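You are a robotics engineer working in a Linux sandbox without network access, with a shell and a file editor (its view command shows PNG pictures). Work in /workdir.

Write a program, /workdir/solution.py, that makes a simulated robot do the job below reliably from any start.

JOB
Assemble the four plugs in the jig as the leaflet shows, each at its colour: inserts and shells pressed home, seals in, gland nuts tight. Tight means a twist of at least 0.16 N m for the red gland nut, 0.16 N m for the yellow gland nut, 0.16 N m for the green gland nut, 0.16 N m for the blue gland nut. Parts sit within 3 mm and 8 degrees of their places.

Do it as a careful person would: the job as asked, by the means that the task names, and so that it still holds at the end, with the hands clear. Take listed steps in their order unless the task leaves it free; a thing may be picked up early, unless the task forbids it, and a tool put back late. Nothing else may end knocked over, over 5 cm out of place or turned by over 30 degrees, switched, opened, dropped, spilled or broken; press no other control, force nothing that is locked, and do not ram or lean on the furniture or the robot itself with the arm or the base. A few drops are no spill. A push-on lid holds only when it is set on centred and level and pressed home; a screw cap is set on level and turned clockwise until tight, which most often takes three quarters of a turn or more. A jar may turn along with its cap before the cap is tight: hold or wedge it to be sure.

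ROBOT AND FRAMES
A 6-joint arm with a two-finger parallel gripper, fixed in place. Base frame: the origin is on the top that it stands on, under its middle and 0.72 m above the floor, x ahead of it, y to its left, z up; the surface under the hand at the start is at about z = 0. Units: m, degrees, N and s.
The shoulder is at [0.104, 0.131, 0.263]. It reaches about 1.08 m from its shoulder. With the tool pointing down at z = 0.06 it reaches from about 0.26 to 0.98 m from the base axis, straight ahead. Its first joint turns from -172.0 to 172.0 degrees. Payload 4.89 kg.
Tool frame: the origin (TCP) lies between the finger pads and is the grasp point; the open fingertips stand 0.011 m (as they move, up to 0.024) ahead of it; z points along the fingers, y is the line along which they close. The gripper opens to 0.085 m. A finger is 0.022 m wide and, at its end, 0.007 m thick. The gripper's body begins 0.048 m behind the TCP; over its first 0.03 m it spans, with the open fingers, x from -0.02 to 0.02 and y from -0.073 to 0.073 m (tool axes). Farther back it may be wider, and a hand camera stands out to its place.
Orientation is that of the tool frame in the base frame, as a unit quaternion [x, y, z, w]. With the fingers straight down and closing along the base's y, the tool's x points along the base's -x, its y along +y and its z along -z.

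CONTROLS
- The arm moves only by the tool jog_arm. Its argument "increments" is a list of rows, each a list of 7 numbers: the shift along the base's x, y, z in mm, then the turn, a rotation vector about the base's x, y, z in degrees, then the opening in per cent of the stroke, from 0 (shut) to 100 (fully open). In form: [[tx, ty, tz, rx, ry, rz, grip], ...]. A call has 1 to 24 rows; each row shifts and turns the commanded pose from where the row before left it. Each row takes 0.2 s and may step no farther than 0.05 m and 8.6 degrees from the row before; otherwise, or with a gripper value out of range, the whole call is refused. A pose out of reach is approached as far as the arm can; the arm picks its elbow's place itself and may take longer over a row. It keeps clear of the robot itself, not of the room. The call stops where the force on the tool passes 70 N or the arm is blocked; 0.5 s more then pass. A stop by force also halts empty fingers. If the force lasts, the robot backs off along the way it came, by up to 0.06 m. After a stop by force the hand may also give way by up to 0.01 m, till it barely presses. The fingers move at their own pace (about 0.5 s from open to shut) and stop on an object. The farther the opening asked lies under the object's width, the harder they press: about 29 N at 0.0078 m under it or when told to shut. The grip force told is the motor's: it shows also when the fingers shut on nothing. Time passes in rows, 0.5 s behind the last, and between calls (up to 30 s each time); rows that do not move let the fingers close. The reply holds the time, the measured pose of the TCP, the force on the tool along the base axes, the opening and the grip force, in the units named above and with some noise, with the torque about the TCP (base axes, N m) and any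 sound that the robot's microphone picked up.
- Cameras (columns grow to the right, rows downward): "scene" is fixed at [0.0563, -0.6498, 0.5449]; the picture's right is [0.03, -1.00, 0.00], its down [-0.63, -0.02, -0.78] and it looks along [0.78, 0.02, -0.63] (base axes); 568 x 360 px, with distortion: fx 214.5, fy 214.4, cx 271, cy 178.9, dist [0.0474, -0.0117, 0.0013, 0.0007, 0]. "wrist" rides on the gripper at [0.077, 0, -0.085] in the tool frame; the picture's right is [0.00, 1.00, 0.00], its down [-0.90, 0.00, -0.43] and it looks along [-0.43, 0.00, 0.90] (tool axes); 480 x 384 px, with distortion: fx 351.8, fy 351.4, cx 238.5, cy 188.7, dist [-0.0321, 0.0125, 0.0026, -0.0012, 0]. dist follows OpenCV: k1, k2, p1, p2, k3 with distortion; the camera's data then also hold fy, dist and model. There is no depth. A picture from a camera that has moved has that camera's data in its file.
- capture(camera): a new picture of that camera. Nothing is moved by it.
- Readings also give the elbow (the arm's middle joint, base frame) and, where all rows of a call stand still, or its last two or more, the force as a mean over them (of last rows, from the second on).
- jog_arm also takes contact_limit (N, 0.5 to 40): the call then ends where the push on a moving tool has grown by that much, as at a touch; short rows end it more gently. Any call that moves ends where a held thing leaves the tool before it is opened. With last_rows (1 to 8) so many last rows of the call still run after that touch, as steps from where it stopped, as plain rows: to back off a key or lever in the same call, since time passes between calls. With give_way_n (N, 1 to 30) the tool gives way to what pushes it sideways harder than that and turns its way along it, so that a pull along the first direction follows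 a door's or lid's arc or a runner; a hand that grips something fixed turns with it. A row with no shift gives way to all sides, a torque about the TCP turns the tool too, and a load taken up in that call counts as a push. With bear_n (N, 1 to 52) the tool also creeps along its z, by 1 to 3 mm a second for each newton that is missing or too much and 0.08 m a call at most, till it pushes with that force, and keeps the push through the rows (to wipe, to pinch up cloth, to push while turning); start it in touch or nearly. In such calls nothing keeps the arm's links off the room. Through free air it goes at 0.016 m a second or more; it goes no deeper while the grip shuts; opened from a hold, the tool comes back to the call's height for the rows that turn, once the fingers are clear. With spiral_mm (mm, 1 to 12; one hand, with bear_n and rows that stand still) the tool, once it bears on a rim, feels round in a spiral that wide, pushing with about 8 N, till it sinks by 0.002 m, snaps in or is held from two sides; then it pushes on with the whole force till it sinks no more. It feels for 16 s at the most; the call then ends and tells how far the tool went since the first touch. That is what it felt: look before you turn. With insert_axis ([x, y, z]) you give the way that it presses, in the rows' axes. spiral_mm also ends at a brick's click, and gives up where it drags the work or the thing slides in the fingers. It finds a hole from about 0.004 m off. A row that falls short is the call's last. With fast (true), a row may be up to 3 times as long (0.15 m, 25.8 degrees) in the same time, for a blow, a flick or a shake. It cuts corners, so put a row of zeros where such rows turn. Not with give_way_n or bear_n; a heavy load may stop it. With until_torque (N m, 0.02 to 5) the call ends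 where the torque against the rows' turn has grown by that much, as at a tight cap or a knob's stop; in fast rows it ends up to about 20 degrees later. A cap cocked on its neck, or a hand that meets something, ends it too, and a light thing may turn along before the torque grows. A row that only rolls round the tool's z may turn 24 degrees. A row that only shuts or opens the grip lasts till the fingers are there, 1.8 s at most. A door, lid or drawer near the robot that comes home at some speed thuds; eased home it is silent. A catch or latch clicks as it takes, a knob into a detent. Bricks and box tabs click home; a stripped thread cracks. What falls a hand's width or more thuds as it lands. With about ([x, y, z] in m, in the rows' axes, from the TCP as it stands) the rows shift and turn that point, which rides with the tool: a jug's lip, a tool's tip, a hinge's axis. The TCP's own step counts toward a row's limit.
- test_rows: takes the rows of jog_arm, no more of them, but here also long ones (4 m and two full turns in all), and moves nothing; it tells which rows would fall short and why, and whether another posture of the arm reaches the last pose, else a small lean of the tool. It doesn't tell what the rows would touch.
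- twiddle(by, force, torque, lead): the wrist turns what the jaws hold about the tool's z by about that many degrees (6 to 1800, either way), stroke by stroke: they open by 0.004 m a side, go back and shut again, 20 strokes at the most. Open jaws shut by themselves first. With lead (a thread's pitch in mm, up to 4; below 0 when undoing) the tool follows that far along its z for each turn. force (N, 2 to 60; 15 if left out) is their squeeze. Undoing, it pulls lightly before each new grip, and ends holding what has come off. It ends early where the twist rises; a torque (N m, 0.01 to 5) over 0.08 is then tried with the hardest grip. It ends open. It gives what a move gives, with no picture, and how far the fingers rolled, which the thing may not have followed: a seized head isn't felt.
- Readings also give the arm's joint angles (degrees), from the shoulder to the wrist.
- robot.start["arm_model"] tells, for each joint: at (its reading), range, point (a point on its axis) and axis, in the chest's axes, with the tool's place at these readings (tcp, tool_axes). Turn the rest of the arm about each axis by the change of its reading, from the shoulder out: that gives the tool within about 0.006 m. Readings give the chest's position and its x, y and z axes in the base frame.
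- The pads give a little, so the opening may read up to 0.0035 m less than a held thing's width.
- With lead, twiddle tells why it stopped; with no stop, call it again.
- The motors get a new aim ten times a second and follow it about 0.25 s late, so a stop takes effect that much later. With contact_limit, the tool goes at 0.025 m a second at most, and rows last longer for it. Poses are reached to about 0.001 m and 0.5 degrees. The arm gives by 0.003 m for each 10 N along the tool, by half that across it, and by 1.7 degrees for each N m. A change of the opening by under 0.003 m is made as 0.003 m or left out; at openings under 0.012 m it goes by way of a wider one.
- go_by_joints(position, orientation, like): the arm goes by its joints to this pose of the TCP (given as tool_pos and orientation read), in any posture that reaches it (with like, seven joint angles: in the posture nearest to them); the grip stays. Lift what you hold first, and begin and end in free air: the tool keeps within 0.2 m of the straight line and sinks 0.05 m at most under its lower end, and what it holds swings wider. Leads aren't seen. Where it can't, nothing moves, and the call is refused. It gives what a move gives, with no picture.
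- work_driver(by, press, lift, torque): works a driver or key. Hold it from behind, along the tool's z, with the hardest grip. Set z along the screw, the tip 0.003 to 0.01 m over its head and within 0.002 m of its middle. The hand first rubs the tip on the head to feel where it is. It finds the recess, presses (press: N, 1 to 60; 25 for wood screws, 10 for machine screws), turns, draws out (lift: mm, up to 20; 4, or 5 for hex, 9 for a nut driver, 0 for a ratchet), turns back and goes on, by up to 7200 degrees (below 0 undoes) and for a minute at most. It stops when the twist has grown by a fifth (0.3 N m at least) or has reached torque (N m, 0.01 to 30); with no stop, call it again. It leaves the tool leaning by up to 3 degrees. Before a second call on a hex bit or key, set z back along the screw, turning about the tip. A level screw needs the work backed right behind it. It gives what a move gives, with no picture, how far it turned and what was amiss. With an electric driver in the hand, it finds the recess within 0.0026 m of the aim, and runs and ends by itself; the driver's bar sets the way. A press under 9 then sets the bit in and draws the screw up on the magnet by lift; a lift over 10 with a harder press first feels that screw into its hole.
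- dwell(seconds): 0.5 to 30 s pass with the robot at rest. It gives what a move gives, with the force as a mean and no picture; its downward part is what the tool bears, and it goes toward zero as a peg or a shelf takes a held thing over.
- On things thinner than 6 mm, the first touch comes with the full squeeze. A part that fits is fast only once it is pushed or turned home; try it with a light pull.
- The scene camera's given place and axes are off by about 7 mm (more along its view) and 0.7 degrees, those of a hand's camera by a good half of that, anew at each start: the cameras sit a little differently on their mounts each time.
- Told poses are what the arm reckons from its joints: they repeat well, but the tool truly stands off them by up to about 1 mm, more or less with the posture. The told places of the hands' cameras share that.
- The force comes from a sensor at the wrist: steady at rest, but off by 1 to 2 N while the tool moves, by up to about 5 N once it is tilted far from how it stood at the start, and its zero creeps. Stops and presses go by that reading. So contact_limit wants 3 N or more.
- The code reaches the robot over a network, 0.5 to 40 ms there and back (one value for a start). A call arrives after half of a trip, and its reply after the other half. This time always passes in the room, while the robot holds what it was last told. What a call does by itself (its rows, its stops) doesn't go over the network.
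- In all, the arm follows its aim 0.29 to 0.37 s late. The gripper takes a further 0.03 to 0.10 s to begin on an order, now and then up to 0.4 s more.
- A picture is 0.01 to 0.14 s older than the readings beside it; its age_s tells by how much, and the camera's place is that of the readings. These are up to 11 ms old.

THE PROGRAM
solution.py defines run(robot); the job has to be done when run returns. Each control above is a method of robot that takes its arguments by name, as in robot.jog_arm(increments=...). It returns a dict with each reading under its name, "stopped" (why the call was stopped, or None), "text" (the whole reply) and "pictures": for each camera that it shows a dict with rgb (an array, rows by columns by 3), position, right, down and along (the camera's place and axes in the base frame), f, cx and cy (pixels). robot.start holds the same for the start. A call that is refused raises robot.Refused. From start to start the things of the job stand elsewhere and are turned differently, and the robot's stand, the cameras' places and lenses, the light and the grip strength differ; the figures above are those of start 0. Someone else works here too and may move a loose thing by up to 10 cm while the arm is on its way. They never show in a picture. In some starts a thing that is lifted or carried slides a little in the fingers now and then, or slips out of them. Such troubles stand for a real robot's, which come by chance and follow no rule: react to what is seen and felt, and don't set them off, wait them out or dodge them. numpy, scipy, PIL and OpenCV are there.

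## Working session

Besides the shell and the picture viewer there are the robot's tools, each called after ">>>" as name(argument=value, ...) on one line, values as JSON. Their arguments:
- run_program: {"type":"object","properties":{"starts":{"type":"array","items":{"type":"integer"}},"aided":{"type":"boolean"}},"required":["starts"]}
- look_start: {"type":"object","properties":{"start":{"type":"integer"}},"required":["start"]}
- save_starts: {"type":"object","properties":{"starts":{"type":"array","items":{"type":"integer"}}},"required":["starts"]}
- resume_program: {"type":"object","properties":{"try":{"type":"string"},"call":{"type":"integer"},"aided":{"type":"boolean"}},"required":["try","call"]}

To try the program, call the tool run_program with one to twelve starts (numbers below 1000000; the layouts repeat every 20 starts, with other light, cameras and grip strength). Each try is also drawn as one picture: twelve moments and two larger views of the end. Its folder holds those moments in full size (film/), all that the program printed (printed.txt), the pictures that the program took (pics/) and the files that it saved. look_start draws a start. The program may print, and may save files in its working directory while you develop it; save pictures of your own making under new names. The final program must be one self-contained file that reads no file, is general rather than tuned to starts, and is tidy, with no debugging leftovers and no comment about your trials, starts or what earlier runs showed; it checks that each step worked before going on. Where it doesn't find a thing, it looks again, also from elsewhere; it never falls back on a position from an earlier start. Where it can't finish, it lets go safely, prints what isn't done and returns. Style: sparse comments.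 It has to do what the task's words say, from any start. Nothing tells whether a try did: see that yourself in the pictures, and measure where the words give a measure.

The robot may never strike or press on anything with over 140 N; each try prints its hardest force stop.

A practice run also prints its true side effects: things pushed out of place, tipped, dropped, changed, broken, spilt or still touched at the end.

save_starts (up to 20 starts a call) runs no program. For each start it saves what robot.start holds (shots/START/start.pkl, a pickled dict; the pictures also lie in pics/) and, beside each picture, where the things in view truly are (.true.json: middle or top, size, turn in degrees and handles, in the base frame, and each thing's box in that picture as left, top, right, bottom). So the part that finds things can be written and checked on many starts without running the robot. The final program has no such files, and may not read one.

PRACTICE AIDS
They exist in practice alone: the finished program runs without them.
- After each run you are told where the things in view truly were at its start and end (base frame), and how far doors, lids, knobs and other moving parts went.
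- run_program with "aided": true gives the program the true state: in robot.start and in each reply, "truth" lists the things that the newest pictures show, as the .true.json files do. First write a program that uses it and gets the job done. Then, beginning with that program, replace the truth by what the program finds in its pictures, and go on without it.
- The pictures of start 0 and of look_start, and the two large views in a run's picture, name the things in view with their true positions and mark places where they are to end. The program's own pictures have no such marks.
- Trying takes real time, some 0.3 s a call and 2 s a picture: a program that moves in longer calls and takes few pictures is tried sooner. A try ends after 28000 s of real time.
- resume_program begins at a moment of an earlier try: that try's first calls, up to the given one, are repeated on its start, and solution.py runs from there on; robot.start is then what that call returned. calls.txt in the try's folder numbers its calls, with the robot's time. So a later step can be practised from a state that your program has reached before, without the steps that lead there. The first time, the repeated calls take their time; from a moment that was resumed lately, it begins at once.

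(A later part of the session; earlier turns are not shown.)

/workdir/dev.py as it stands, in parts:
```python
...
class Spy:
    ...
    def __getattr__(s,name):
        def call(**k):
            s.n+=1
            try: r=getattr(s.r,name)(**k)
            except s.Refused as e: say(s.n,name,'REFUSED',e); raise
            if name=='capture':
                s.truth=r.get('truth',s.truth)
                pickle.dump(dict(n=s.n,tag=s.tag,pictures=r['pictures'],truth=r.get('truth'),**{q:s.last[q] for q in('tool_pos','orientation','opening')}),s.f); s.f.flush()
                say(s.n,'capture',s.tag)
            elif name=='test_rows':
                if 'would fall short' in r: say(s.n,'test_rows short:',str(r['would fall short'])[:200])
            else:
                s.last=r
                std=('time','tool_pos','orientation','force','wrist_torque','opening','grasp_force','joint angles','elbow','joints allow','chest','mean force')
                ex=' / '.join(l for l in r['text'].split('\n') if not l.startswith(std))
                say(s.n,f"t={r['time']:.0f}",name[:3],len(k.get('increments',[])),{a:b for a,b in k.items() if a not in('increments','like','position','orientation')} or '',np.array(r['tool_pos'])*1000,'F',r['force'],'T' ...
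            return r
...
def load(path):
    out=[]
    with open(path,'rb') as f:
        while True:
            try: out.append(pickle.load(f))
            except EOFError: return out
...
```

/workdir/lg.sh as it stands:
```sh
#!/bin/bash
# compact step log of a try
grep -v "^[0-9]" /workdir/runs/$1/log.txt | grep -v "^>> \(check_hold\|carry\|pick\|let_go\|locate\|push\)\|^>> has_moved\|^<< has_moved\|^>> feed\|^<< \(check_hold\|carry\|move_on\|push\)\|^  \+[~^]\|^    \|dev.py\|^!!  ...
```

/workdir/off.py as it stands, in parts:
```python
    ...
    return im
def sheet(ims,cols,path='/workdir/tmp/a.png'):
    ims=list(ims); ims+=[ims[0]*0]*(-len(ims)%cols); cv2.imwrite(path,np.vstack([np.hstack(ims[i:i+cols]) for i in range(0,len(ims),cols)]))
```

```bash
cd /workdir; L=runs/017_start11/log.txt; n=$(grep -n "install seal red" $L | head -1 | cut -d: -f1); tail -n +$n $L | grep -v "capture\|>> check_hold" | sed -n '8,62p' | cut -c1-128
```

```text
>> pick seal . call 507
509 t=577 jog 4  [ 424.3 -304.6   80.2] F [-0.5, 1.3, 0.8] T [-0.16, -0.06, 0.02] gap 25.5 0.1 j6 33.8 
>> has_moved seal . call 511
== hover seal 0.84 err [0.2 0.9 0.5] true tilt 0
<< has_moved False
512 t=580 jog 5 {'contact_limit': 6} [ 424.1 -304.4   35.9] F [0.1, 1.2, 0.9] T [-0.15, 0.03, 0.03] gap 25.5 0.1 j6 33.8 
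513 t=581 jog 2  [ 424.1 -304.4   35.8] F [0.1, 1.3, 0.9] T [-0.17, 0.03, 0.02] gap 12.9 20.1 j6 33.8 
514 t=583 jog 4  [ 424.  -304.4   79.7] F [-0.1, 1.1, 0.3] T [-0.16, -0.01, 0.02] gap 12.9 20.6 j6 33.9 
>> carry . call 514
== in hand [-4.3 -0.  32.7] lean -14.6 [0.61, 0.64, 0.58, 0.63, 0.55, 0.65, 0.44, 0.58] err [-0.2 -4.1 -7. ] true tilt 3
<< check_hold 8.25
517 t=593 jog 24  [569.8 -85.1 171.1] F [-0.3, 0.7, 0.4] T [-0.1, -0.06, 0.01] gap 12.9 20.4 j6 -108.5 
518 t=595 jog 8  [586.1 -20.9  94.7] F [0.2, 1.7, 0.9] T [-0.24, 0.0, 0.07] gap 12.9 20.4 j6 -142.2 
== in hand [-4.4 -0.  32.8] lean -14.6 [0.67, 0.58, 0.6, 0.64, 0.57, 0.61, 0.58, 0.51] err [-3.1  6.  -4.9] true tilt 14
<< check_hold 0.05
<< carry (<579.9 -9.3 8.6 tilt 0.0 x@-150>, False)
>> set_down <579.9 -9.3 8.6 tilt 0.0 x@-150> call 520
521 t=598 jog 5 {'contact_limit': 6} [586.8 -20.5  52. ] F [0.6, 1.0, 0.5] T [-0.15, 0.06, 0.05] gap 12.9 20.3 j6 -142.3 
522 t=600 jog 8 {'contact_limit': 3} [587.  -20.6  36.6] F [0.5, 1.0, 0.7] T [-0.17, 0.04, 0.06] gap 12.9 20.5 j6 -142.3 
>> let_go 55.00 call 522
523 t=601 jog 2  [587.  -20.6  36.6] F [0.5, 1.0, 0.9] T [-0.16, 0.04, 0.06] gap 24.5 0.1 j6 -142.3 
524 t=603 jog 4  [586.5 -20.3  91.5] F [-0.2, 1.1, 0.0] T [-0.15, -0.03, 0.01] gap 24.5 0.1 j6 -142.3 
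<< move_on False
>> move_on seal red call 524
>> locate seal call 524
526 t=604 jog 3  [578.9   1.9  94.1] F [0.0, 0.9, 1.0] T [-0.12, 0.0, 0.01] gap 84.7 0.0 j6 -135.7 
529 t=608 jog 14  [578.8 -15.3  95.2] F [0.0, 1.7, 1.5] T [-0.24, 0.03, -0.02] gap 84.7 0.0 j6 -34.4 
== located seal <582.2 -13.3 9.6 tilt 0.6 x@-0> err [0.2 0.7 0.6] true tilt 0
>> pick seal . call 530
532 t=610 jog 4  [583.1 -14.4  80. ] F [-0.3, 1.6, 1.2] T [-0.22, -0.05, 0.01] gap 24.8 0.1 j6 -46.3 
>> has_moved seal . call 534
== hover seal 0.87 err [0.2 0.7 0.6] true tilt 0
<< has_moved False
535 t=613 jog 5 {'contact_limit': 6} [582.9 -14.3  36.9] F [-0.5, 1.7, 1.1] T [-0.24, -0.06, 0.03] gap 24.8 0.1 j6 -46.2 
536 t=614 jog 2  [582.8 -14.3  37. ] F [-0.6, 1.5, 0.9] T [-0.23, -0.09, 0.03] gap 12.2 25.7 j6 -46.2 
537 t=616 jog 4  [582.5 -14.3  79.9] F [-0.5, 1.1, 0.5] T [-0.13, -0.07, 0.0] gap 12.2 25.5 j6 -46.2 
>> carry . call 537
== in hand [-6.5 -0.1 35.6] lean -0.5 [0.54, 0.61, 0.5, 0.52, 0.4, 0.59, 0.36, 0.46] err [ 5.9  2.7 -7.8] true tilt 6
<< check_hold 8.24
540 t=619 jog 8  [ 587.7 -215.9  132. ] F [-0.3, 0.9, 0.6] T [-0.12, -0.04, 0.02] gap 12.2 25.4 j6 -95.7 
== in hand [-6.5 -0.1 35.5] lean -0.5 [0.64, 0.6, 0.58, 0.56, 0.56, 0.63, 0.4, 0.61] err [ 4.1  5.6 -7.5] true tilt 6
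<< check_hold 0.06
<< carry (<590.9 -209.3 76.0 tilt 0.0 x@30>, True)
>> fit <590.9 -209.3 76.0 tilt 0.0 x@30> call 542
543 t=620 jog 1  [ 588.1 -215.6  128.8] F [-0.2, 1.2, 0.9] T [-0.17, -0.02, 0.01] gap 12.2 25.6 j6 -95.7 
544 t=621 jog 1 {'contact_limit': 5} [ 587.9 -214.7  125.7] F [-0.3, 1.4, 1.4] T [-0.19, -0.05, 0.01] gap 12.2 26.1 j6 -95.6 
545 t=622 jog 1 {'contact_limit': 5} [ 587.  -214.7  123.5] F [-0.3, 1.1, 1.0] T [-0.15, -0.04, 0.02] gap 12.2 26.1 j6 -95.7 
546 t=623 jog 1 {'contact_limit': 5} [ 587.9 -214.5  122.5] F [-0.3, 1.1, 1.2] T [-0.14, -0.04, 0.01] gap 12.2 26.0 j6 -95.6 
547 t=624 jog 4 {'contact_limit': 4} [ 587.7 -215.4  111.7] F [-0.3, 0.6, 0.8] T [-0.08, -0.05, 0.02] gap 12.2 25.2 j6 -95.7 
>> feed . 111.49 call 547
548 t=625 jog 1  [ 587.8 -215.5  111.4] F [-0.5, 1.0, 5.0] T [-0.09, 0.04, 0.02] gap 12.2 25.9 j6 -95.7 
549 t=626 jog 1  [ 588.  -215.6  111.3] F [-1.5, 1.7, 8.4] T [-0.07, 0.06, 0.02] gap 12.2 25.2 j6 -95.7 
550 t=627 jog 1  [ 587.7 -215.5  111.3] F [0.7, 0.2, 7.5] T [-0.16, -0.05, 0.04] gap 12.2 25.9 j6 -95.7 
551 t=628 jog 1  [ 588.  -215.6  111.3] F [-1.5, 1.8, 8.5] T [-0.12, -0.04, 0.02] gap 12.2 25.9 j6 -95.7 
<< feed True
```

```bash
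cd /workdir; for s in 0 2 9 11; do echo $s; grep -h "== in hand" runs/017_start$s/log.txt | awk '{print}' | grep -n "" | sed 's/== in hand//; s/\(\[[01]\.[0-9]*\), \([0-9., ]*\)\]/\1|\2]/' | python3 -c "
import sys,re
for l in sys.stdin:
    m=re.search(r'err \[(.*?)\]',l)
    if m and max(abs(float(x)) for x in m.group(1).split())>1.6: print(l.strip()[:140])
" | head -12; done; ls runs/017_start11/hold* | tail -22 | head -8; cat tmp/mont.py
```

```text
0
2
21: [-6.1  0.1 33.7] lean -4.5 [0.64|0.69, 0.59, 0.67, 0.55, 0.68, 0.44, 0.48] err [ 6.   0.5 -9. ] true tilt 0
22: [-6.2 -0.  31.9] lean -13.2 [0.51|0.61, 0.61, 0.62, 0.53, 0.63, 0.46, 0.51] err [ 2.3 -4.3 -7.2] true tilt 2
23: [-6.3  0.  32. ] lean -13.2 [0.69|0.67, 0.62, 0.5, 0.66, 0.49, 0.52, 0.53] err [-6.   3.4 -6.5] true tilt 13
24: [-5.2  0.  33.9] lean -4.5 [0.6|0.65, 0.58, 0.47, 0.54, 0.45, 0.41, 0.48] err [-2.2 -5.4 -9. ] true tilt 1
25: [-5.2  0.  33.9] lean -4.5 [0.72|0.62, 0.64, 0.68, 0.52, 0.62, 0.46, 0.58] err [ 6.4  0.8 -7.6] true tilt 5
26: [-5.2  0.  33.4] lean -5.6 [0.64|0.63, 0.59, 0.66, 0.55, 0.62, 0.44, 0.54] err [ 2.7 -4.1 -7.2] true tilt 0
27: [-7.8  0.1 37. ] lean -20.1 [0.64|0.59, 0.59, 0.63, 0.54, 0.66, 0.48, 0.51] err [  4.4   7.4 -10.5] true tilt 6
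28: [-5.   0.1 34.1] lean -27.5 [0.58|0.62, 0.59, 0.64, 0.55, 0.59, 0.53, 0.49] err [ 8.2 -1.6 -5.8] true tilt 2
29: [-4.8  0.2 34.4] lean -27.5 [0.6|0.56, 0.55, 0.56, 0.5, 0.36, 0.47, 0.33] err [-9.  -1.9 -4.5] true tilt 7
30: [-3.9  0.  32.8] lean -26.9 [0.62|0.65, 0.61, 0.66, 0.58, 0.47, 0.52, 0.52] err [-3.9  6.4 -6. ] true tilt 3
31: [-3.9  0.  32.9] lean -26.9 [0.69|0.65, 0.64, 0.62, 0.6, 0.49, 0.55, 0.55] err [-7.   4.1 -4.8] true tilt 8
32: [-1.3  0.  30.5] lean -26.3 [0.53|0.47, 0.46, 0.54, 0.48, 0.5, 0.41, 0.39] err [-4.8 -2.8 -4.2] true tilt 1
9
23: [-0.7 -0.1 25.8] lean 0.0 [0.6|0.56, 0.56, 0.56, 0.41, 0.47, 0.4, 0.45] err [-0.7 -0.5  1.7] true tilt 2
24: [-5.6 -0.1 32.7] lean -5.7 [0.55|0.61, 0.56, 0.47, 0.52, 0.49, 0.37, 0.43] err [-3.1  3.1 -5.8] true tilt 2
25: [-7.7 -0.1 35.7] lean -15.0 [0.64|0.56, 0.53, 0.67, 0.52, 0.66, 0.41, 0.55] err [-5.6  5.1 -8. ] true tilt 4
26: [-7.7 -0.1 35.7] lean -15.0 [0.58|0.51, 0.5, 0.47, 0.49, 0.44, 0.45, 0.41] err [-6.8 -6.2 -6.7] true tilt 14
27: [-4.1 -0.  31.6] lean -12.6 [0.6|0.6, 0.54, 0.61, 0.51, 0.65, 0.44, 0.44] err [-1.1  3.8 -5.2] true tilt 2
28: [-4.2 -0.  31.7] lean -12.6 [0.61|0.51, 0.56, 0.48, 0.59, 0.46, 0.47, 0.48] err [ 4.1 -3.8 -4.6] true tilt 13
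29: [-3.8 -0.  32.6] lean -13.5 [0.59|0.64, 0.58, 0.65, 0.53, 0.68, 0.44, 0.57] err [ 3.9  3.9 -6.3] true tilt 1
30: [-3.9 -0.  32.6] lean -13.5 [0.63|0.62, 0.53, 0.6, 0.54, 0.59, 0.52, 0.47] err [-2.4 -6.4 -5.4] true tilt 13
31: [-3.1 -0.  30.1] lean -13.3 [0.61|0.56, 0.54, 0.6, 0.44, 0.63, 0.41, 0.43] err [ 4.6  1.4 -5.7] true tilt 1
32: [-3.2 -0.  30.2] lean -13.3 [0.56|0.49, 0.52, 0.55, 0.5, 0.42, 0.47, 0.37] err [-4.2 -3.7 -4.4] true tilt 12
33: [-0.9  0.  27.6] lean -4.7 [0.59|0.61, 0.56, 0.63, 0.43, 0.46, 0.4, 0.36] err [-0.7  2.  -1.5] true tilt 1
35: [-3.4 -0.1 31. ] lean -4.8 [0.6|0.61, 0.52, 0.46, 0.51, 0.48, 0.42, 0.39] err [-1.7  3.9 -4.9] true tilt 1
11
25: [-4.3 -0.  32.7] lean -14.6 [0.61|0.64, 0.58, 0.63, 0.55, 0.65, 0.44, 0.58] err [-0.2 -4.1 -7. ] true tilt 3
26: [-4.4 -0.  32.8] lean -14.6 [0.67|0.58, 0.6, 0.64, 0.57, 0.61, 0.58, 0.51] err [-3.1  6.  -4.9] true tilt 14
27: [-6.5 -0.1 35.6] lean -0.5 [0.54|0.61, 0.5, 0.52, 0.4, 0.59, 0.36, 0.46] err [ 5.9  2.7 -7.8] true tilt 6
28: [-6.5 -0.1 35.5] lean -0.5 [0.64|0.6, 0.58, 0.56, 0.56, 0.63, 0.4, 0.61] err [ 4.1  5.6 -7.5] true tilt 6
29: [-2.9 -0.  31.3] lean -12.6 [0.65|0.64, 0.62, 0.63, 0.56, 0.65, 0.43, 0.52] err [-2.2 -2.  -4.8] true tilt 2
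30: [-4.8 -0.1 34.1] lean -16.1 [0.66|0.63, 0.63, 0.66, 0.59, 0.51, 0.49, 0.5] err [ 2.   7.1 -6.7] true tilt 13
31: [-4.8 -0.1 34.2] lean -16.0 [0.71|0.67, 0.66, 0.53, 0.62, 0.53, 0.46, 0.58] err [ 1.5  7.2 -6.3] true tilt 16
32: [-5.8  0.  34.4] lean -13.4 [0.6|0.64, 0.6, 0.65, 0.54, 0.69, 0.42, 0.52] err [ 4.8 -1.3 -7.4] true tilt 0
33: [-5.8 -0.  34.5] lean -13.4 [0.72|0.61, 0.61, 0.59, 0.6, 0.58, 0.52, 0.53] err [-7.2 -1.8 -6.1] true tilt 13
34: [-4.5 -0.1 33.5] lean -6.4 [0.63|0.65, 0.56, 0.66, 0.54, 0.6, 0.46, 0.55] err [ 2.1 -3.6 -6.7] true tilt 2
35: [-4.6 -0.1 33.4] lean -6.4 [0.68|0.59, 0.62, 0.68, 0.54, 0.63, 0.4, 0.53] err [ 2.8  4.9 -5.4] true tilt 7
36: [-4.5 -0.  34.1] lean -3.9 [0.61|0.69, 0.59, 0.69, 0.55, 0.68, 0.45, 0.57] err [-0.1 -3.9 -5.7] true tilt 1
runs/017_start11/hold_0423.jpg
runs/017_start11/hold_0454.jpg
runs/017_start11/hold_0459.jpg
runs/017_start11/hold_0478.jpg
runs/017_start11/hold_0483.jpg
runs/017_start11/hold_0515.jpg
runs/017_start11/hold_0520.jpg
runs/017_start11/hold_0538.jpg
import sys,cv2,numpy as np
out=sys.argv[1]; cols=int(sys.argv[2]); sc=float(sys.argv[3]); fs=sys.argv[4:]
ims=[]
for f in fs:
    a=cv2.imread(f); a=cv2.resize(a,None,fx=sc,fy=sc,interpolation=cv2.INTER_CUBIC if sc>1 else cv2.INTER_AREA)
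    cv2.putText(a,f.split('/')[-1][:-4],(3,14),0,0.45,(255,0,255),1); ims.append(a)
h=max(a.shape[0] for a in ims); w=max(a.shape[1] for a in ims)
rows=(len(ims)+cols-1)//cols
M=np.zeros((rows*h,cols*w,3),np.uint8)
for i,a in enumerate(ims): M[i//cols*h:i//cols*h+a.shape[0],i%cols*w:i%cols*w+a.shape[1]]=a
cv2.imwrite(out,M)
```

```bash
cd /workdir; cat > tmp/h1.py <<'EOF'
import sys; sys.path.insert(0,'/workdir')
from dev import *
import cv2
ims=[]
for s,ns in ((0,None),(2,None),(9,None),(11,None)):
    S=[x for x in load(f'runs/017_start{s}/shots.pkl') if x['tag']=='check_hold' and x['opening']<0.02]
    for x in S[:2]+S[3:4]:
        im=x['pictures']['wrist']['rgb'][110:260,165:315,::-1].astype(np.float32)
        im=(255*(im/255)**0.7).astype(np.uint8)
        im=cv2.resize(im,None,fx=2.2,fy=2.2,interpolation=cv2.INTER_CUBIC); cv2.putText(im,f"{s}:{x['n']}",(3,14),0,0.5,(255,0,255),1); ims.append(im)
cv2.imwrite('tmp/a.png',np.vstack([np.hstack(ims[i::3]) for i in range(3)]))
EOF
python3 tmp/h1.py
```

```text
(no output)
```

View /workdir/tmp/a.png

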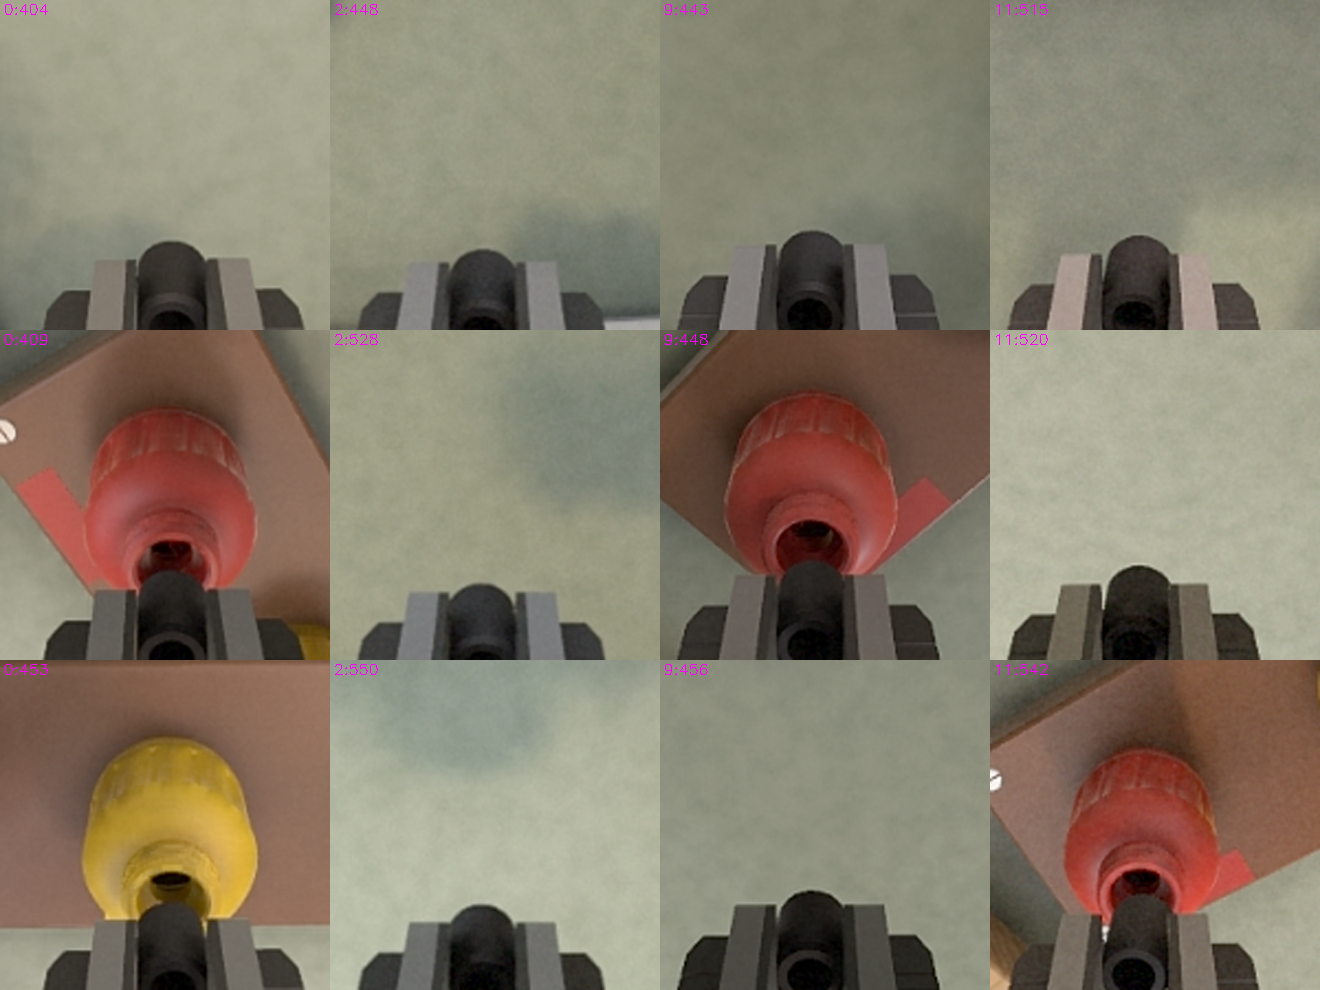

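```bash
cd /workdir; cat > tmp/h2.py <<'EOF'
import sys; sys.path.insert(0,'/workdir')
import re,glob
for f in sorted(glob.glob('runs/01[67]_start*/log.txt')):
    part=None; prev=None
    for l in open(f):
        if l.startswith('>> pick'): part=l[8:].split(' .')[0]; prev=None
        if l.startswith('== in hand'): cur=re.sub(r'\[[01]\.[0-9., ]*\] err',' err',l.strip()[11:])
        if l.startswith('<< check_hold'):
            if float(l.split()[-1])>1.5 and part!='seal': print(f[5:-8],part,l.split()[-1],'|',prev,'->',cur)
            prev=cur
        if 'left the tool' in l and l[0].isdigit(): print(f[5:-8],part,l[:90].strip())
EOF
python3 tmp/h2.py
```

```text
016_start0 red insert 1.67 | None -> [-0.6  0.2 25.1] lean -0.2  err [ 0.2  0.3 -0.8] true tilt 0 yaw -82.0
016_start0 yellow shell 2.85 | [-3.1  0.1 10.9] lean -29.8  err [-0.6  0.6 -0.5] true tilt 0 yaw -49.0 -> [-2.5  0.2  9.9] lean -33.7  err [1.2 0.  0.2] true tilt 0 yaw 161.0
016_start0 yellow shell 1.88 | None -> [1.2 0.1 8.1] lean 0.7  err [-0.  -0.6 -0. ] true tilt 0 yaw -49.0
016_start2 yellow insert 6.29 | [ 9.4  0.3 27.6] lean -20.1  err [-0.1 -0.5  0.9] true tilt 0 yaw -94.0 -> [ 9.4  0.3 33.4] lean -18.7  err [ 0.9 -0.3 -0.9] true tilt 1 yaw 93.0
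016_start2 yellow shell 311 t=387 jog 18  [ 143.  -505.1  100.2] F [0.3, 0.0, 0.1] T [-0.01, 0.02, 0.02] gap 28.3
016_start9 green insert 1.86 | None -> [-13.8   0.2  24.1] lean 50.4  err [ 0.1 -0.   1.2] true tilt 49 yaw 58.0
016_start9 blue insert 2.59 | None -> [-2.   0.1 25.4] lean -1.4  err [0.8 0.4 0.2] true tilt 49 yaw -59.0
016_start9 red shell 1.91 | None -> [-1.9  0.1  9.2] lean 0.1  err [0.4 0.5 0.6] true tilt 0 yaw -63.0
017_start0 yellow shell 2.60 | None -> [-3.8  0.3  9.9] lean -34.5  err [-0.5  0.4  0.1] true tilt 1
017_start11 yellow shell 343 t=383 jog 5 {'contact_limit': 6} [561.6 -43.7  53.5] F [-2.2, 1.6, 1.1] T [-0.13, -0.1
017_start2 seal 450 t=520 jog 24  [ 300.1 -500.9  171. ] F [1.0, -0.2, 0.7] T [0.04, 0.12, 0.02] gap 4.5 0
017_start2 seal 608 t=733 jog 24  [ 141.8 -556.7  170.7] F [1.4, -0.3, 0.1] T [0.04, 0.18, 0.06] gap 3.1 0
017_start9 seal 587 t=734 jog 24  [ 205.7 -613.9  119. ] F [-1.0, 0.0, 0.3] T [0.02, -0.14, 0.01] gap 3.6
017_start9 red gland nut 3.71 | [-2.  -0.  12.7] lean -0.2  err [-0.2 -0.2 -0.1] true tilt 1 -> [-2.   0.   9.1] lean -1.0  err [0.4 0.  0.5] true tilt 0
```

```bash
cd /workdir; cat tmp/g1.py | head -40; sed -n 1,30p off.py; ./lg.sh 017_start2 130 | sed -n '/install seal red/,$p' | grep -v "in hand\|hover\|== stock\|^>> take\|^>> recover\|PRINT\|!! install\|>> install" | head -24
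```

```text
import sys; sys.path.insert(0,'/workdir')
from off import *
for d in DATA[int(sys.argv[1])::2]:
    meta,V=replay(d); b=Bench(Pose(*meta['jig'])); b.carve(V); b.find_block(V[:15]); st=Stock(Pilot(None,b)); out=[]; t0=time.time()
    T=[t for t in meta['T'].values() if t['name'].split()[-1] in SH]
    for p in st.parts:
        t=next((t for t in T if shape_of(t['name']) is p.shape and (p.shape is SEAL or t['name'].startswith(p.colour))),None)
        if t is None: continue
        T.remove(t); c=np.array(t['centre'])*1000; p.pose=Pose(rot_z(t['yaw']),c)
        if t['tilt']>1: p.pose=recognise(p.shape,p.colour,c,V)[1]
    for k,p in enumerate(st.parts):
        if p.pose is None: continue
        station=b.jig@Pose(np.eye(3),[STATIONS[k%4],0,0]); b.changed(); pl=Planner(b,p,station); tot=pl.totals().min()
        g=next(pl.picks(V[0].tool),None)
        if g is None: out.append(f'{p}: NONE')
        else:
            tool,w,c=g; place,home=next(pl.puts(tool.inverse()@p.pose,w)); t2=place@p.pose.inverse()@tool
            if tot>1.5: out.append(f"{p}({slant(p.pose.axis):.0f}): {tot:.1f} w{w:.0f} {slant(-tool.axis):.0f}>{slant(-t2.axis):.0f} {'home' if home else round(slant(place.axis))}")
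        p.pose=station@Pose(np.eye(3),HOME_HEIGHT[p.shape]*UP); p.station=1
    print(d[-7:],f'{time.time()-t0:.0f}s',b.frame.to_local(b.work_spot(None))[:2].round(),'; '.join(out),flush=True)
"""Offline helpers: rebuild views from a logged try."""
import sys; sys.path.insert(0,'/workdir')
from lib import *
from dev import *
import glob
class Fake:
    def __init__(s,start): s.start=start
    def capture(s,camera): return s.cur
def replay(run,tags=None):
    meta=pickle.load(open(run+'/meta.pkl','rb')); S=load(run+'/shots.pkl')
    f=Fake(S[0]); arm=Arm(f); arm.told_mount=Pose(*meta['told']); arm.mount=Pose(*meta['mount']); V=[]
    for i,r in enumerate(S):
        if i and tags and not tags(r): continue
        f.cur=r; arm.reply=r; v=arm.picture(); v.tag=r['tag']; v.n=r['n']; v.truth=r['truth']; v.gap=arm.gap
        if i==0: arm.bench_tint=v.bench_tint
        V.append(v)
    return meta,V
DATA=[d for d in sorted(glob.glob('/workdir/runs/01[345]_start*')) if glob.glob(d+'/meta.pkl')]
SH={'insert':INSERT,'shell':SHELL,'nut':NUT,'seal':SEAL}
def shape_of(name): return SH[name.split()[-1]]
def draw(shape,pose,v,size=56,out=280):
    c=v.project(pose.p); s=v.K[0,0]/np.linalg.norm(pose.p-v.camera.p); k=out/(size*s)
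    M=np.array([[k,0,out/2-k*c[0]],[0,k,out/2-k*c[1]]]); im=cv2.warpAffine(np.clip(v.rgb[:,:,::-1]*1.25,0,255).astype(np.uint8),M,(out,out),flags=cv2.INTER_CUBIC)
    P,_=shape.edges(pose.to_local(v.camera.p))
    for q in v.project(pose.to_world(P))@M[:,:2].T+M[:,2]: cv2.circle(im,(int(q[0]*16),int(q[1]*16)),14,(255,255,255),-1,cv2.LINE_AA,4)
    return im
def sheet(ims,cols,path='/workdir/tmp/a.png'):
    ims=list(ims); ims+=[ims[0]*0]*(-len(ims)%cols); cv2.imwrite(path,np.vstack([np.hstack(ims[i:i+cols]) for i in range(0,len(ims),cols)]))
>> move_on seal red call 433
== located seal <372.1 -555.7 8.5 tilt 0.2 x@-0> err [ 0.1  0.3 -0.5] true tilt 0
!! carry the arm was stopped on its way: stopped in row 16: the held thing left the tool; the commanded pose is now the measured o
>> move_on seal red call 506
== located seal <287.5 -530.8 5.7 tilt 92.7 x@152> err [ 0.5  0.2 -0.3] true tilt 90
!! pick found no way to take the seal
>> move_on seal yellow call 514
== located seal <324.5 -599.5 8.6 tilt 0.8 x@0> err [ 0.5  0.5 -0.4] true tilt 0
>> set_down <49.9 -519.1 8.6 tilt 0.0 x@-150> call 532
>> move_on seal yellow call 536
== located seal <54.5 -521.0 8.5 tilt 0.5 x@-0> err [ 0.5 -0.  -0.5] true tilt 0
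>> fit <210.0 -482.5 75.6 tilt 0.0 x@120> call 554
<< feed True
>> press seal 10 call 565
<< press 3.22
>> press seal 10 call 576
<< press 3.42
>> move_on seal green call 587
== located seal <271.3 -774.6 8.5 tilt 0.4 x@-0> err [ 0.3  0.4 -0.5] true tilt 0
!! carry the arm was stopped on its way: stopped in row 18: the held thing left the tool; the commanded pose is now the measured o
>> move_on seal green call 638
== located seal <287.3 -530.8 6.3 tilt 89.1 x@-36> err [0.3 0.2 0.3] true tilt 90
!! pick found no way to take the seal
>> move_on seal blue call 646
```

```bash
cd /workdir; grep -B14 -A6 "^343 " runs/017_start11/log.txt | grep -v "capture\|>> check" | cut -c1-150; grep -A14 ">> pick red gland" runs/017_start9/log.txt | head -16| cut -c1-140; grep "located red gland" runs/017_start9/log.txt
```

```text
336 t=374 jog 5  [ 162.6 -284.3   78. ] F [0.1, 1.1, 1.3] T [-0.21, 0.04, -0.04] gap 37.7 26.9 j6 -152.4 
>> carry . call 336
== in hand [-2.2  0.1  9.5] lean -19.9 [0.81] err [ 0.3  0.5 -0.1] true tilt 0
<< check_hold 0.31
339 t=380 jog 24  [561.2 -43.4  84.6] F [-1.8, 1.7, 0.0] T [-0.21, -0.21, 0.12] gap 37.7 26.3 j6 94.3 
340 t=381 jog 1  [561.2 -43.8  84.4] F [-1.9, 1.6, 0.0] T [-0.19, -0.23, 0.13] gap 37.7 26.1 j6 94.2 
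== in hand [-2.1  0.1  9.5] lean -19.7 [0.83] err [-0.1  0.1  0.2] true tilt 0
<< check_hold 0.22
<< carry (<559.9 -49.3 21.7 tilt 0.0 x@-150>, False)
>> set_down <559.9 -49.3 21.7 tilt 0.0 x@-150> call 342
343 t=383 jog 5 {'contact_limit': 6} [561.6 -43.7  53.5] F [-2.2, 1.6, 1.1] T [-0.13, -0.19, 0.11] gap 27.9 0.6 j6 94.2 stopped in row 5: the held thi
>> let_go 55.00 call 343
344 t=384 jog 2  [561.6 -43.7  53.5] F [-1.8, 1.0, 0.0] T [-0.12, -0.22, 0.12] gap 49.3 0.1 j6 94.2 
345 t=386 jog 4  [561.6 -43.3 108.3] F [-2.3, 1.1, -0.6] T [-0.17, -0.27, 0.12] gap 49.3 0.0 j6 94.2 
<< move_on False
>> move_on yellow shell yellow call 345
>> locate yellow shell call 345
>> pick red gland nut . call 1476
1478 t=1695 jog 4  [ 369.8 -239.8   72.7] F [0.5, -0.3, 0.3] T [0.07, 0.09, 0.01] gap 39.5 0.1 j6 -132.2 
1480 capture pick
>> has_moved red gland nut . call 1480
== hover red gland nut 0.85 err [-0.6 -0.1 -0.1] true tilt 0
<< has_moved False
1481 t=1698 jog 5 {'contact_limit': 6} [ 368.6 -239.1   23.1] F [-0.4, -0.4, 0.3] T [0.07, -0.05, 0.0] gap 39.5 0.1 j6 -132.3 
1482 t=1700 jog 2  [ 369.1 -239.3   24.1] F [0.4, 0.4, 3.9] T [0.02, 0.07, 0.01] gap 27.3 42.7 j6 -132.4 
1483 t=1702 jog 5  [ 369.4 -239.3   72.6] F [-0.1, 0.0, 0.2] T [0.02, 0.0, -0.03] gap 27.3 43.5 j6 -132.3 
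>> carry . call 1483
>> check_hold call 1483
1484 capture check_hold
== in hand [-2.  -0.  12.7] lean -0.2 [0.86] err [-0.2 -0.2 -0.1] true tilt 1
<< check_hold 0.68
1486 t=1708 jog 24  [ 261.4 -459.   114.6] F [0.0, 0.2, 0.2] T [-0.01, 0.01, -0.02] gap 26.8 41.9 j6 8.6 
== located red gland nut <367.4 -237.1 10.9 tilt 1.0 x@0> err [-0.6 -0.1 -0.1] true tilt 0
```

```bash
cd /workdir; L=runs/017_start9/log.txt; grep -c "go_ " $L; grep -c REFUSED $L; grep REFUSED $L | head -3 | cut -c1-200; grep "short" $L | head -3 | cut -c1-200; grep -n "go_ " $L | awk -F: '{print $2}' | cut -c1-60 | tail -22 | head -12; awk '$1>=1395 && $1<=1425' $L | grep -v capture | cut -c1-150
```

```text
33
0
156 test_rows short: row 7, 8, 9, 10, 11 (row 7: the arm would meet the robot's body; short by 0.004 m and 8.0 degrees; no clear posture reaches the last pose from here)
157 test_rows short: row 7, 8, 9, 10, 11, 12 (row 7: the arm would meet the robot's body; short by 0.004 m and 8.0 degrees; no clear posture reaches the last pose from here)
158 test_rows short: row 9, 10, 11, 12, 13, 14 (row 9: the arm would meet the robot's body; short by 0.004 m and 8.0 degrees; no clear posture reaches the last pose from here)
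486 t=602 go_ 0  [ 103.5 -537.7   96.1] F [0.0, -0.3, 0.2] T
531 t=663 go_ 0  [  93.8 -532.1   96.2] F [-0.4, 0.7, -0.9] 
562 t=695 go_ 0  [ 260.1 -458.4  134.2] F [-0.5, -0.2, -0.1]
572 t=708 go_ 0  [ 473.8 -824.    99.2] F [-1.6, 0.3, 0.2] T
592 t=740 go_ 0  [ 231.9 -413.5  266.5] F [-0.8, -0.2, 0.2] 
700 t=849 go_ 0  [  91.7 -530.8   94.8] F [0.1, 0.4, 0.5] T 
772 t=942 go_ 0  [  92.2 -533.7   97.1] F [-0.1, 0.0, 0.1] T
810 t=983 go_ 0  [ 457.7 -911.    91.5] F [-0.5, -0.8, -0.2]
833 t=1014 go_ 0  [ 107.3 -524.4  100.4] F [-0.4, -0.3, -0.7
964 t=1187 go_ 0  [ 418.6 -862.9   97.4] F [-0.8, 0.2, 0.4] 
1003 t=1222 go_ 0  [ 102.1 -441.7   96.2] F [-0.1, -0.2, 1.0
1090 t=1326 go_ 0  [ 104.6 -534.6   99.1] F [-0.2, -0.7, 0.5
1395 test_rows short: row 14, 15, 16, 17, 18, 19, 20 (row 14: the arm would meet the robot's body; short by 0.005 m and 2.0 degrees; no clear posture 
1396 test_rows short: row 14, 15, 16, 17, 18, 19, 20 (row 14: the arm would meet the robot's body; short by 0.005 m and 2.0 degrees; no clear posture 
1397 test_rows short: row 15, 16, 17, 18, 19, 20, 21, 22 (row 15: the arm would meet the robot's body; short by 0.004 m and 1.0 degrees; no clear post
1398 test_rows short: row 15, 16, 17, 18, 19, 20, 21, 22 (row 15: the arm would meet the robot's body; short by 0.004 m and 1.0 degrees; no clear post
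1399 test_rows short: row 15, 16, 17, 18, 19, 20, 21, 22 (row 15: the arm would meet the robot's body; short by 0.004 m and 1.0 degrees; no clear post
1400 test_rows short: row 13, 14, 15, 16, 17, 18 (row 13: the arm would meet the robot's body; short by 0.006 m and 2.0 degrees; no clear posture reac
1401 test_rows short: row 13, 14, 15, 16, 17, 18 (row 13: the arm would meet the robot's body; short by 0.006 m and 2.0 degrees; no clear posture reac
1402 test_rows short: row 13, 14, 15, 16, 17, 18 (row 13: the arm would meet the robot's body; short by 0.006 m and 2.0 degrees; no clear posture reac
1403 test_rows short: row 13, 14, 15, 16, 17 (row 13: the arm would meet the robot's body; short by 0.014 m and 4.0 degrees; no clear posture reaches 
1404 test_rows short: row 13, 14, 15, 16, 17 (row 13: the arm would meet the robot's body; short by 0.014 m and 4.0 degrees; no clear posture reaches 
1405 test_rows short: row 13, 14, 15, 16, 17 (row 13: the arm would meet the robot's body; short by 0.014 m and 4.0 degrees; no clear posture reaches 
1406 test_rows short: row 12, 13, 14 (row 12: the arm would meet the robot's body; short by 0.013 m and 3.0 degrees; no clear posture reaches the last
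1407 test_rows short: row 12, 13, 14 (row 12: the arm would meet the robot's body; short by 0.013 m and 3.0 degrees; no clear posture reaches the last
1408 test_rows short: row 12, 13, 14 (row 12: the arm would meet the robot's body; short by 0.013 m and 3.0 degrees; no clear posture reaches the last
1409 test_rows short: row 12, 13 (row 12: the arm would meet the robot's body; short by 0.028 m and 6.0 degrees; no clear posture reaches the last pos
1410 test_rows short: row 12, 13 (row 12: the arm would meet the robot's body; short by 0.028 m and 6.0 degrees; no clear posture reaches the last pos
1411 test_rows short: row 12, 13 (row 12: the arm would meet the robot's body; short by 0.028 m and 6.0 degrees; no clear posture reaches the last pos
1413 t=1610 jog 13  [ 230.  -225.2  122.2] F [0.0, 0.3, 0.5] T [-0.04, 0.02, 0.01] gap 85.3 0.2 j6 159.7 
1416 t=1613 jog 11  [ 268.3 -210.2  114.4] F [-0.5, -0.2, 0.9] T [0.08, -0.1, -0.03] gap 85.3 0.1 j6 111.8 
1419 t=1616 jog 11  [ 224.6 -220.5  121.7] F [0.3, -0.6, 0.7] T [0.11, 0.06, 0.01] gap 85.3 0.0 j6 8.0 
1421 t=1618 jog 2  [ 224.6 -220.5  121.7] F [0.3, -0.8, 0.6] T [0.13, 0.07, 0.0] gap 85.3 0.1 j6 8.0 
1422 t=1619 jog 1 {'contact_limit': 12} [ 224.4 -220.9  122.8] F [0.3, -0.1, 1.0] T [0.03, 0.07, -0.01] gap 85.3 0.0 j6 8.0 
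1424 t=1621 jog 6  [ 184.1 -339.7  261.8] F [0.6, 0.3, 0.3] T [-0.02, 0.1, -0.02] gap 85.3 0.1 j6 13.7 
```

```bash
cd /workdir; L=runs/017_start9/log.txt; grep "go_ " $L | cut -c1-60 | tail -11 | head -5; grep -h "j6 [-0-9.]* [a-z]" runs/017*/log.txt | sed 's/.*j6 [-0-9.]* //; s/row [0-9]*/row N/' | cut -c1-220 | sort | uniq -c | sort -rn | head; grep -n "located seal\|stock seal\|PRINT" $L | sed -n '12,40p' | cut -c1-120
```

```text
1090 t=1326 go_ 0  [ 104.6 -534.6   99.1] F [-0.2, -0.7, 0.5
1507 t=1730 go_ 0  [ 260.5 -459.3  130.3] F [0.5, 0.2, 1.3] 
1562 t=1807 go_ 0  [ 260.6 -459.2  123.8] F [-0.1, -0.2, 0.8
1579 t=1828 go_ 0  [ 260.4 -458.6  137.7] F [-0.1, 1.0, 1.0]
1593 t=1842 go_ 0  [ 319.  -415.   101.4] F [-0.5, -0.1, 1.0
    128 stopped in row N: the force on the tool changed by as much as was asked; the commanded pose now lies on the row's line, as far along as the tool got
     42 heard: snap
     12 stopped in row N: the torque grew by the amount asked; the commanded pose is now the measured one
      9 heard: pop
      3 heard: thud / stopped in row N: the held thing left the tool; the commanded pose is now the measured one
      1 stopped in row N: the held thing left the tool; the commanded pose is now the measured one
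      1 heard: snap / stopped in row N: the torque grew by the amount asked; the commanded pose is now the measured one
      1 heard: pop, pop / stopped in row N: the force on the tool changed by as much as was asked; the commanded pose now lies on the row's line, as far along as the tool got
1042:== located seal <101.6 -528.8 9.8 tilt 1.3 x@-0> err [-0.4  0.2  0.8] true tilt 180
1098:== located seal <479.2 -943.3 9.5 tilt 1.3 x@0> err [ 0.2 -0.3  0.5] true tilt 0
1133:== located seal <99.4 -528.6 10.0 tilt 0.0 x@-0> err [-0.6  0.4  1. ] true tilt 0
1173:== located seal <105.1 -532.8 10.0 tilt 1.3 x@0> err [0.1 0.2 1. ] true tilt 0
1217:== located seal <93.3 -530.3 9.8 tilt 0.3 x@-0> err [ 0.3 -0.3  0.8] true tilt 0
1257:== located seal <102.4 -531.1 9.8 tilt 1.0 x@0> err [-0.6 -0.1  0.8] true tilt 0
1287:PRINT Trouble: could not turn the seal upright.
1297:== located seal <93.4 -528.5 10.0 tilt 0.5 x@0> err [-0.6  0.5  1. ] true tilt 0
1316:PRINT Trouble: cannot tell how the seal sits in the fingers.
1334:== located seal <433.6 -882.1 9.4 tilt 0.8 x@0> err [ 0.6 -0.1  0.4] true tilt 0
1386:== located seal <101.7 -456.6 10.1 tilt 0.8 x@0> err [-0.3  0.4  1.1] true tilt 0
1421:== located seal <95.7 -453.7 9.5 tilt 0.4 x@0> err [-0.3  0.3  0.5] true tilt 0
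1460:== located seal <104.3 -454.1 10.1 tilt 0.9 x@0> err [ 0.3 -0.1  1.1] true tilt 0
1516:== located seal <98.3 -528.8 9.9 tilt 0.2 x@-0> err [0.3 0.2 0.9] true tilt 0
1527:PRINT Trouble: the seal has moved.
1538:== located seal None 
1542:PRINT Trouble: the seal is not where it was.
1800:== stock seal None
1803:PRINT Trouble: the seal was not found.
1824:== stock seal <189.8 -547.6 7.3 tilt 100.8 x@15>
1831:== located seal <189.6 -547.6 7.5 tilt 93.4 x@-50> err [-0.4  0.4  1.5] true tilt 90
1837:PRINT Trouble: found no way to take the seal.
1847:== located seal <189.3 -547.5 6.7 tilt 86.7 x@-25> err [-0.7  0.5  0.7] true tilt 90
1853:PRINT Trouble: found no way to take the seal.
1863:== located seal <189.2 -547.3 7.7 tilt 87.6 x@114> err [-0.8  0.7  1.7] true tilt 90
1869:PRINT Trouble: found no way to take the seal.
2298:PRINT red plug: assembled
2299:PRINT yellow plug: assembled
2300:PRINT green plug: not done: seal, gland nut
```

```bash
cd /workdir; for s in 0 9 2; do echo "-- $s"; grep "<< run_down\|<< wring\|<< press\|>> press\|heard: .*pop\|>> fit\|>> tighten\|!! tigh" runs/017_start$s/log.txt | awk '/^>> fit/{printf "\nfit ";next} /pop/{printf "POP@%s ",$1;next} /^>> press/{printf "press:%s ",$(NF-3);next} /^>> tighten/{printf "T@%s ",$NF;next} {printf "%s ",$NF}' | cut -c1-250; echo; done
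```

```text
-- 0

fit 
fit 
fit 
fit 
fit 
fit 
fit 
fit 
fit press:seal -0.13 
fit press:seal -0.33 
fit press:seal -0.43 
fit press:seal -0.33 
fit POP@600 T@605 POP@629 False press:nut 2.97 T@645 True 0.29 press:nut -0.83 
fit POP@726 T@731 True 0.40 press:nut -0.83 
fit T@813 POP@831 False press:nut 2.37 T@847 True 0.33 press:nut -0.83 
fit T@931 True POP@983 0.34 press:nut -0.83 

-- 9

fit 
fit 
fit press:insert -0.73 
fit 
fit 
fit 
fit 
fit 
fit press:seal -0.83 
fit press:seal -0.83 
fit press:seal -1.13 
fit POP@1497 T@1503 POP@1544 False press:nut -0.13 T@1558 True 0.32 press:nut -1.13 
fit T@1619 POP@1645 False press:nut 0.47 T@1660 True 0.30 press:nut -1.43 
fit T@1745 True 0.35 press:nut -1.43 

-- 2

fit 
fit 
fit 
fit press:insert -0.68 
fit 
fit 
fit 
fit 
fit press:seal 3.22 press:seal 3.42 press:seal 3.12 press:seal 3.32 press:seal 3.42 press:seal 2.72 press:seal 1.92 
fit T@1785 True 0.11 press:nut 1.82 T@1853 True 0.13 press:nut 1.52 T@1906 True 0.37 press:nut 2.02 T@1943 True 0.35 press:nut 2.02 T@1973 POP@1982 False press:nut POP@1995 1.52 T@1998 True 0.40 press:nut 1.32 
```

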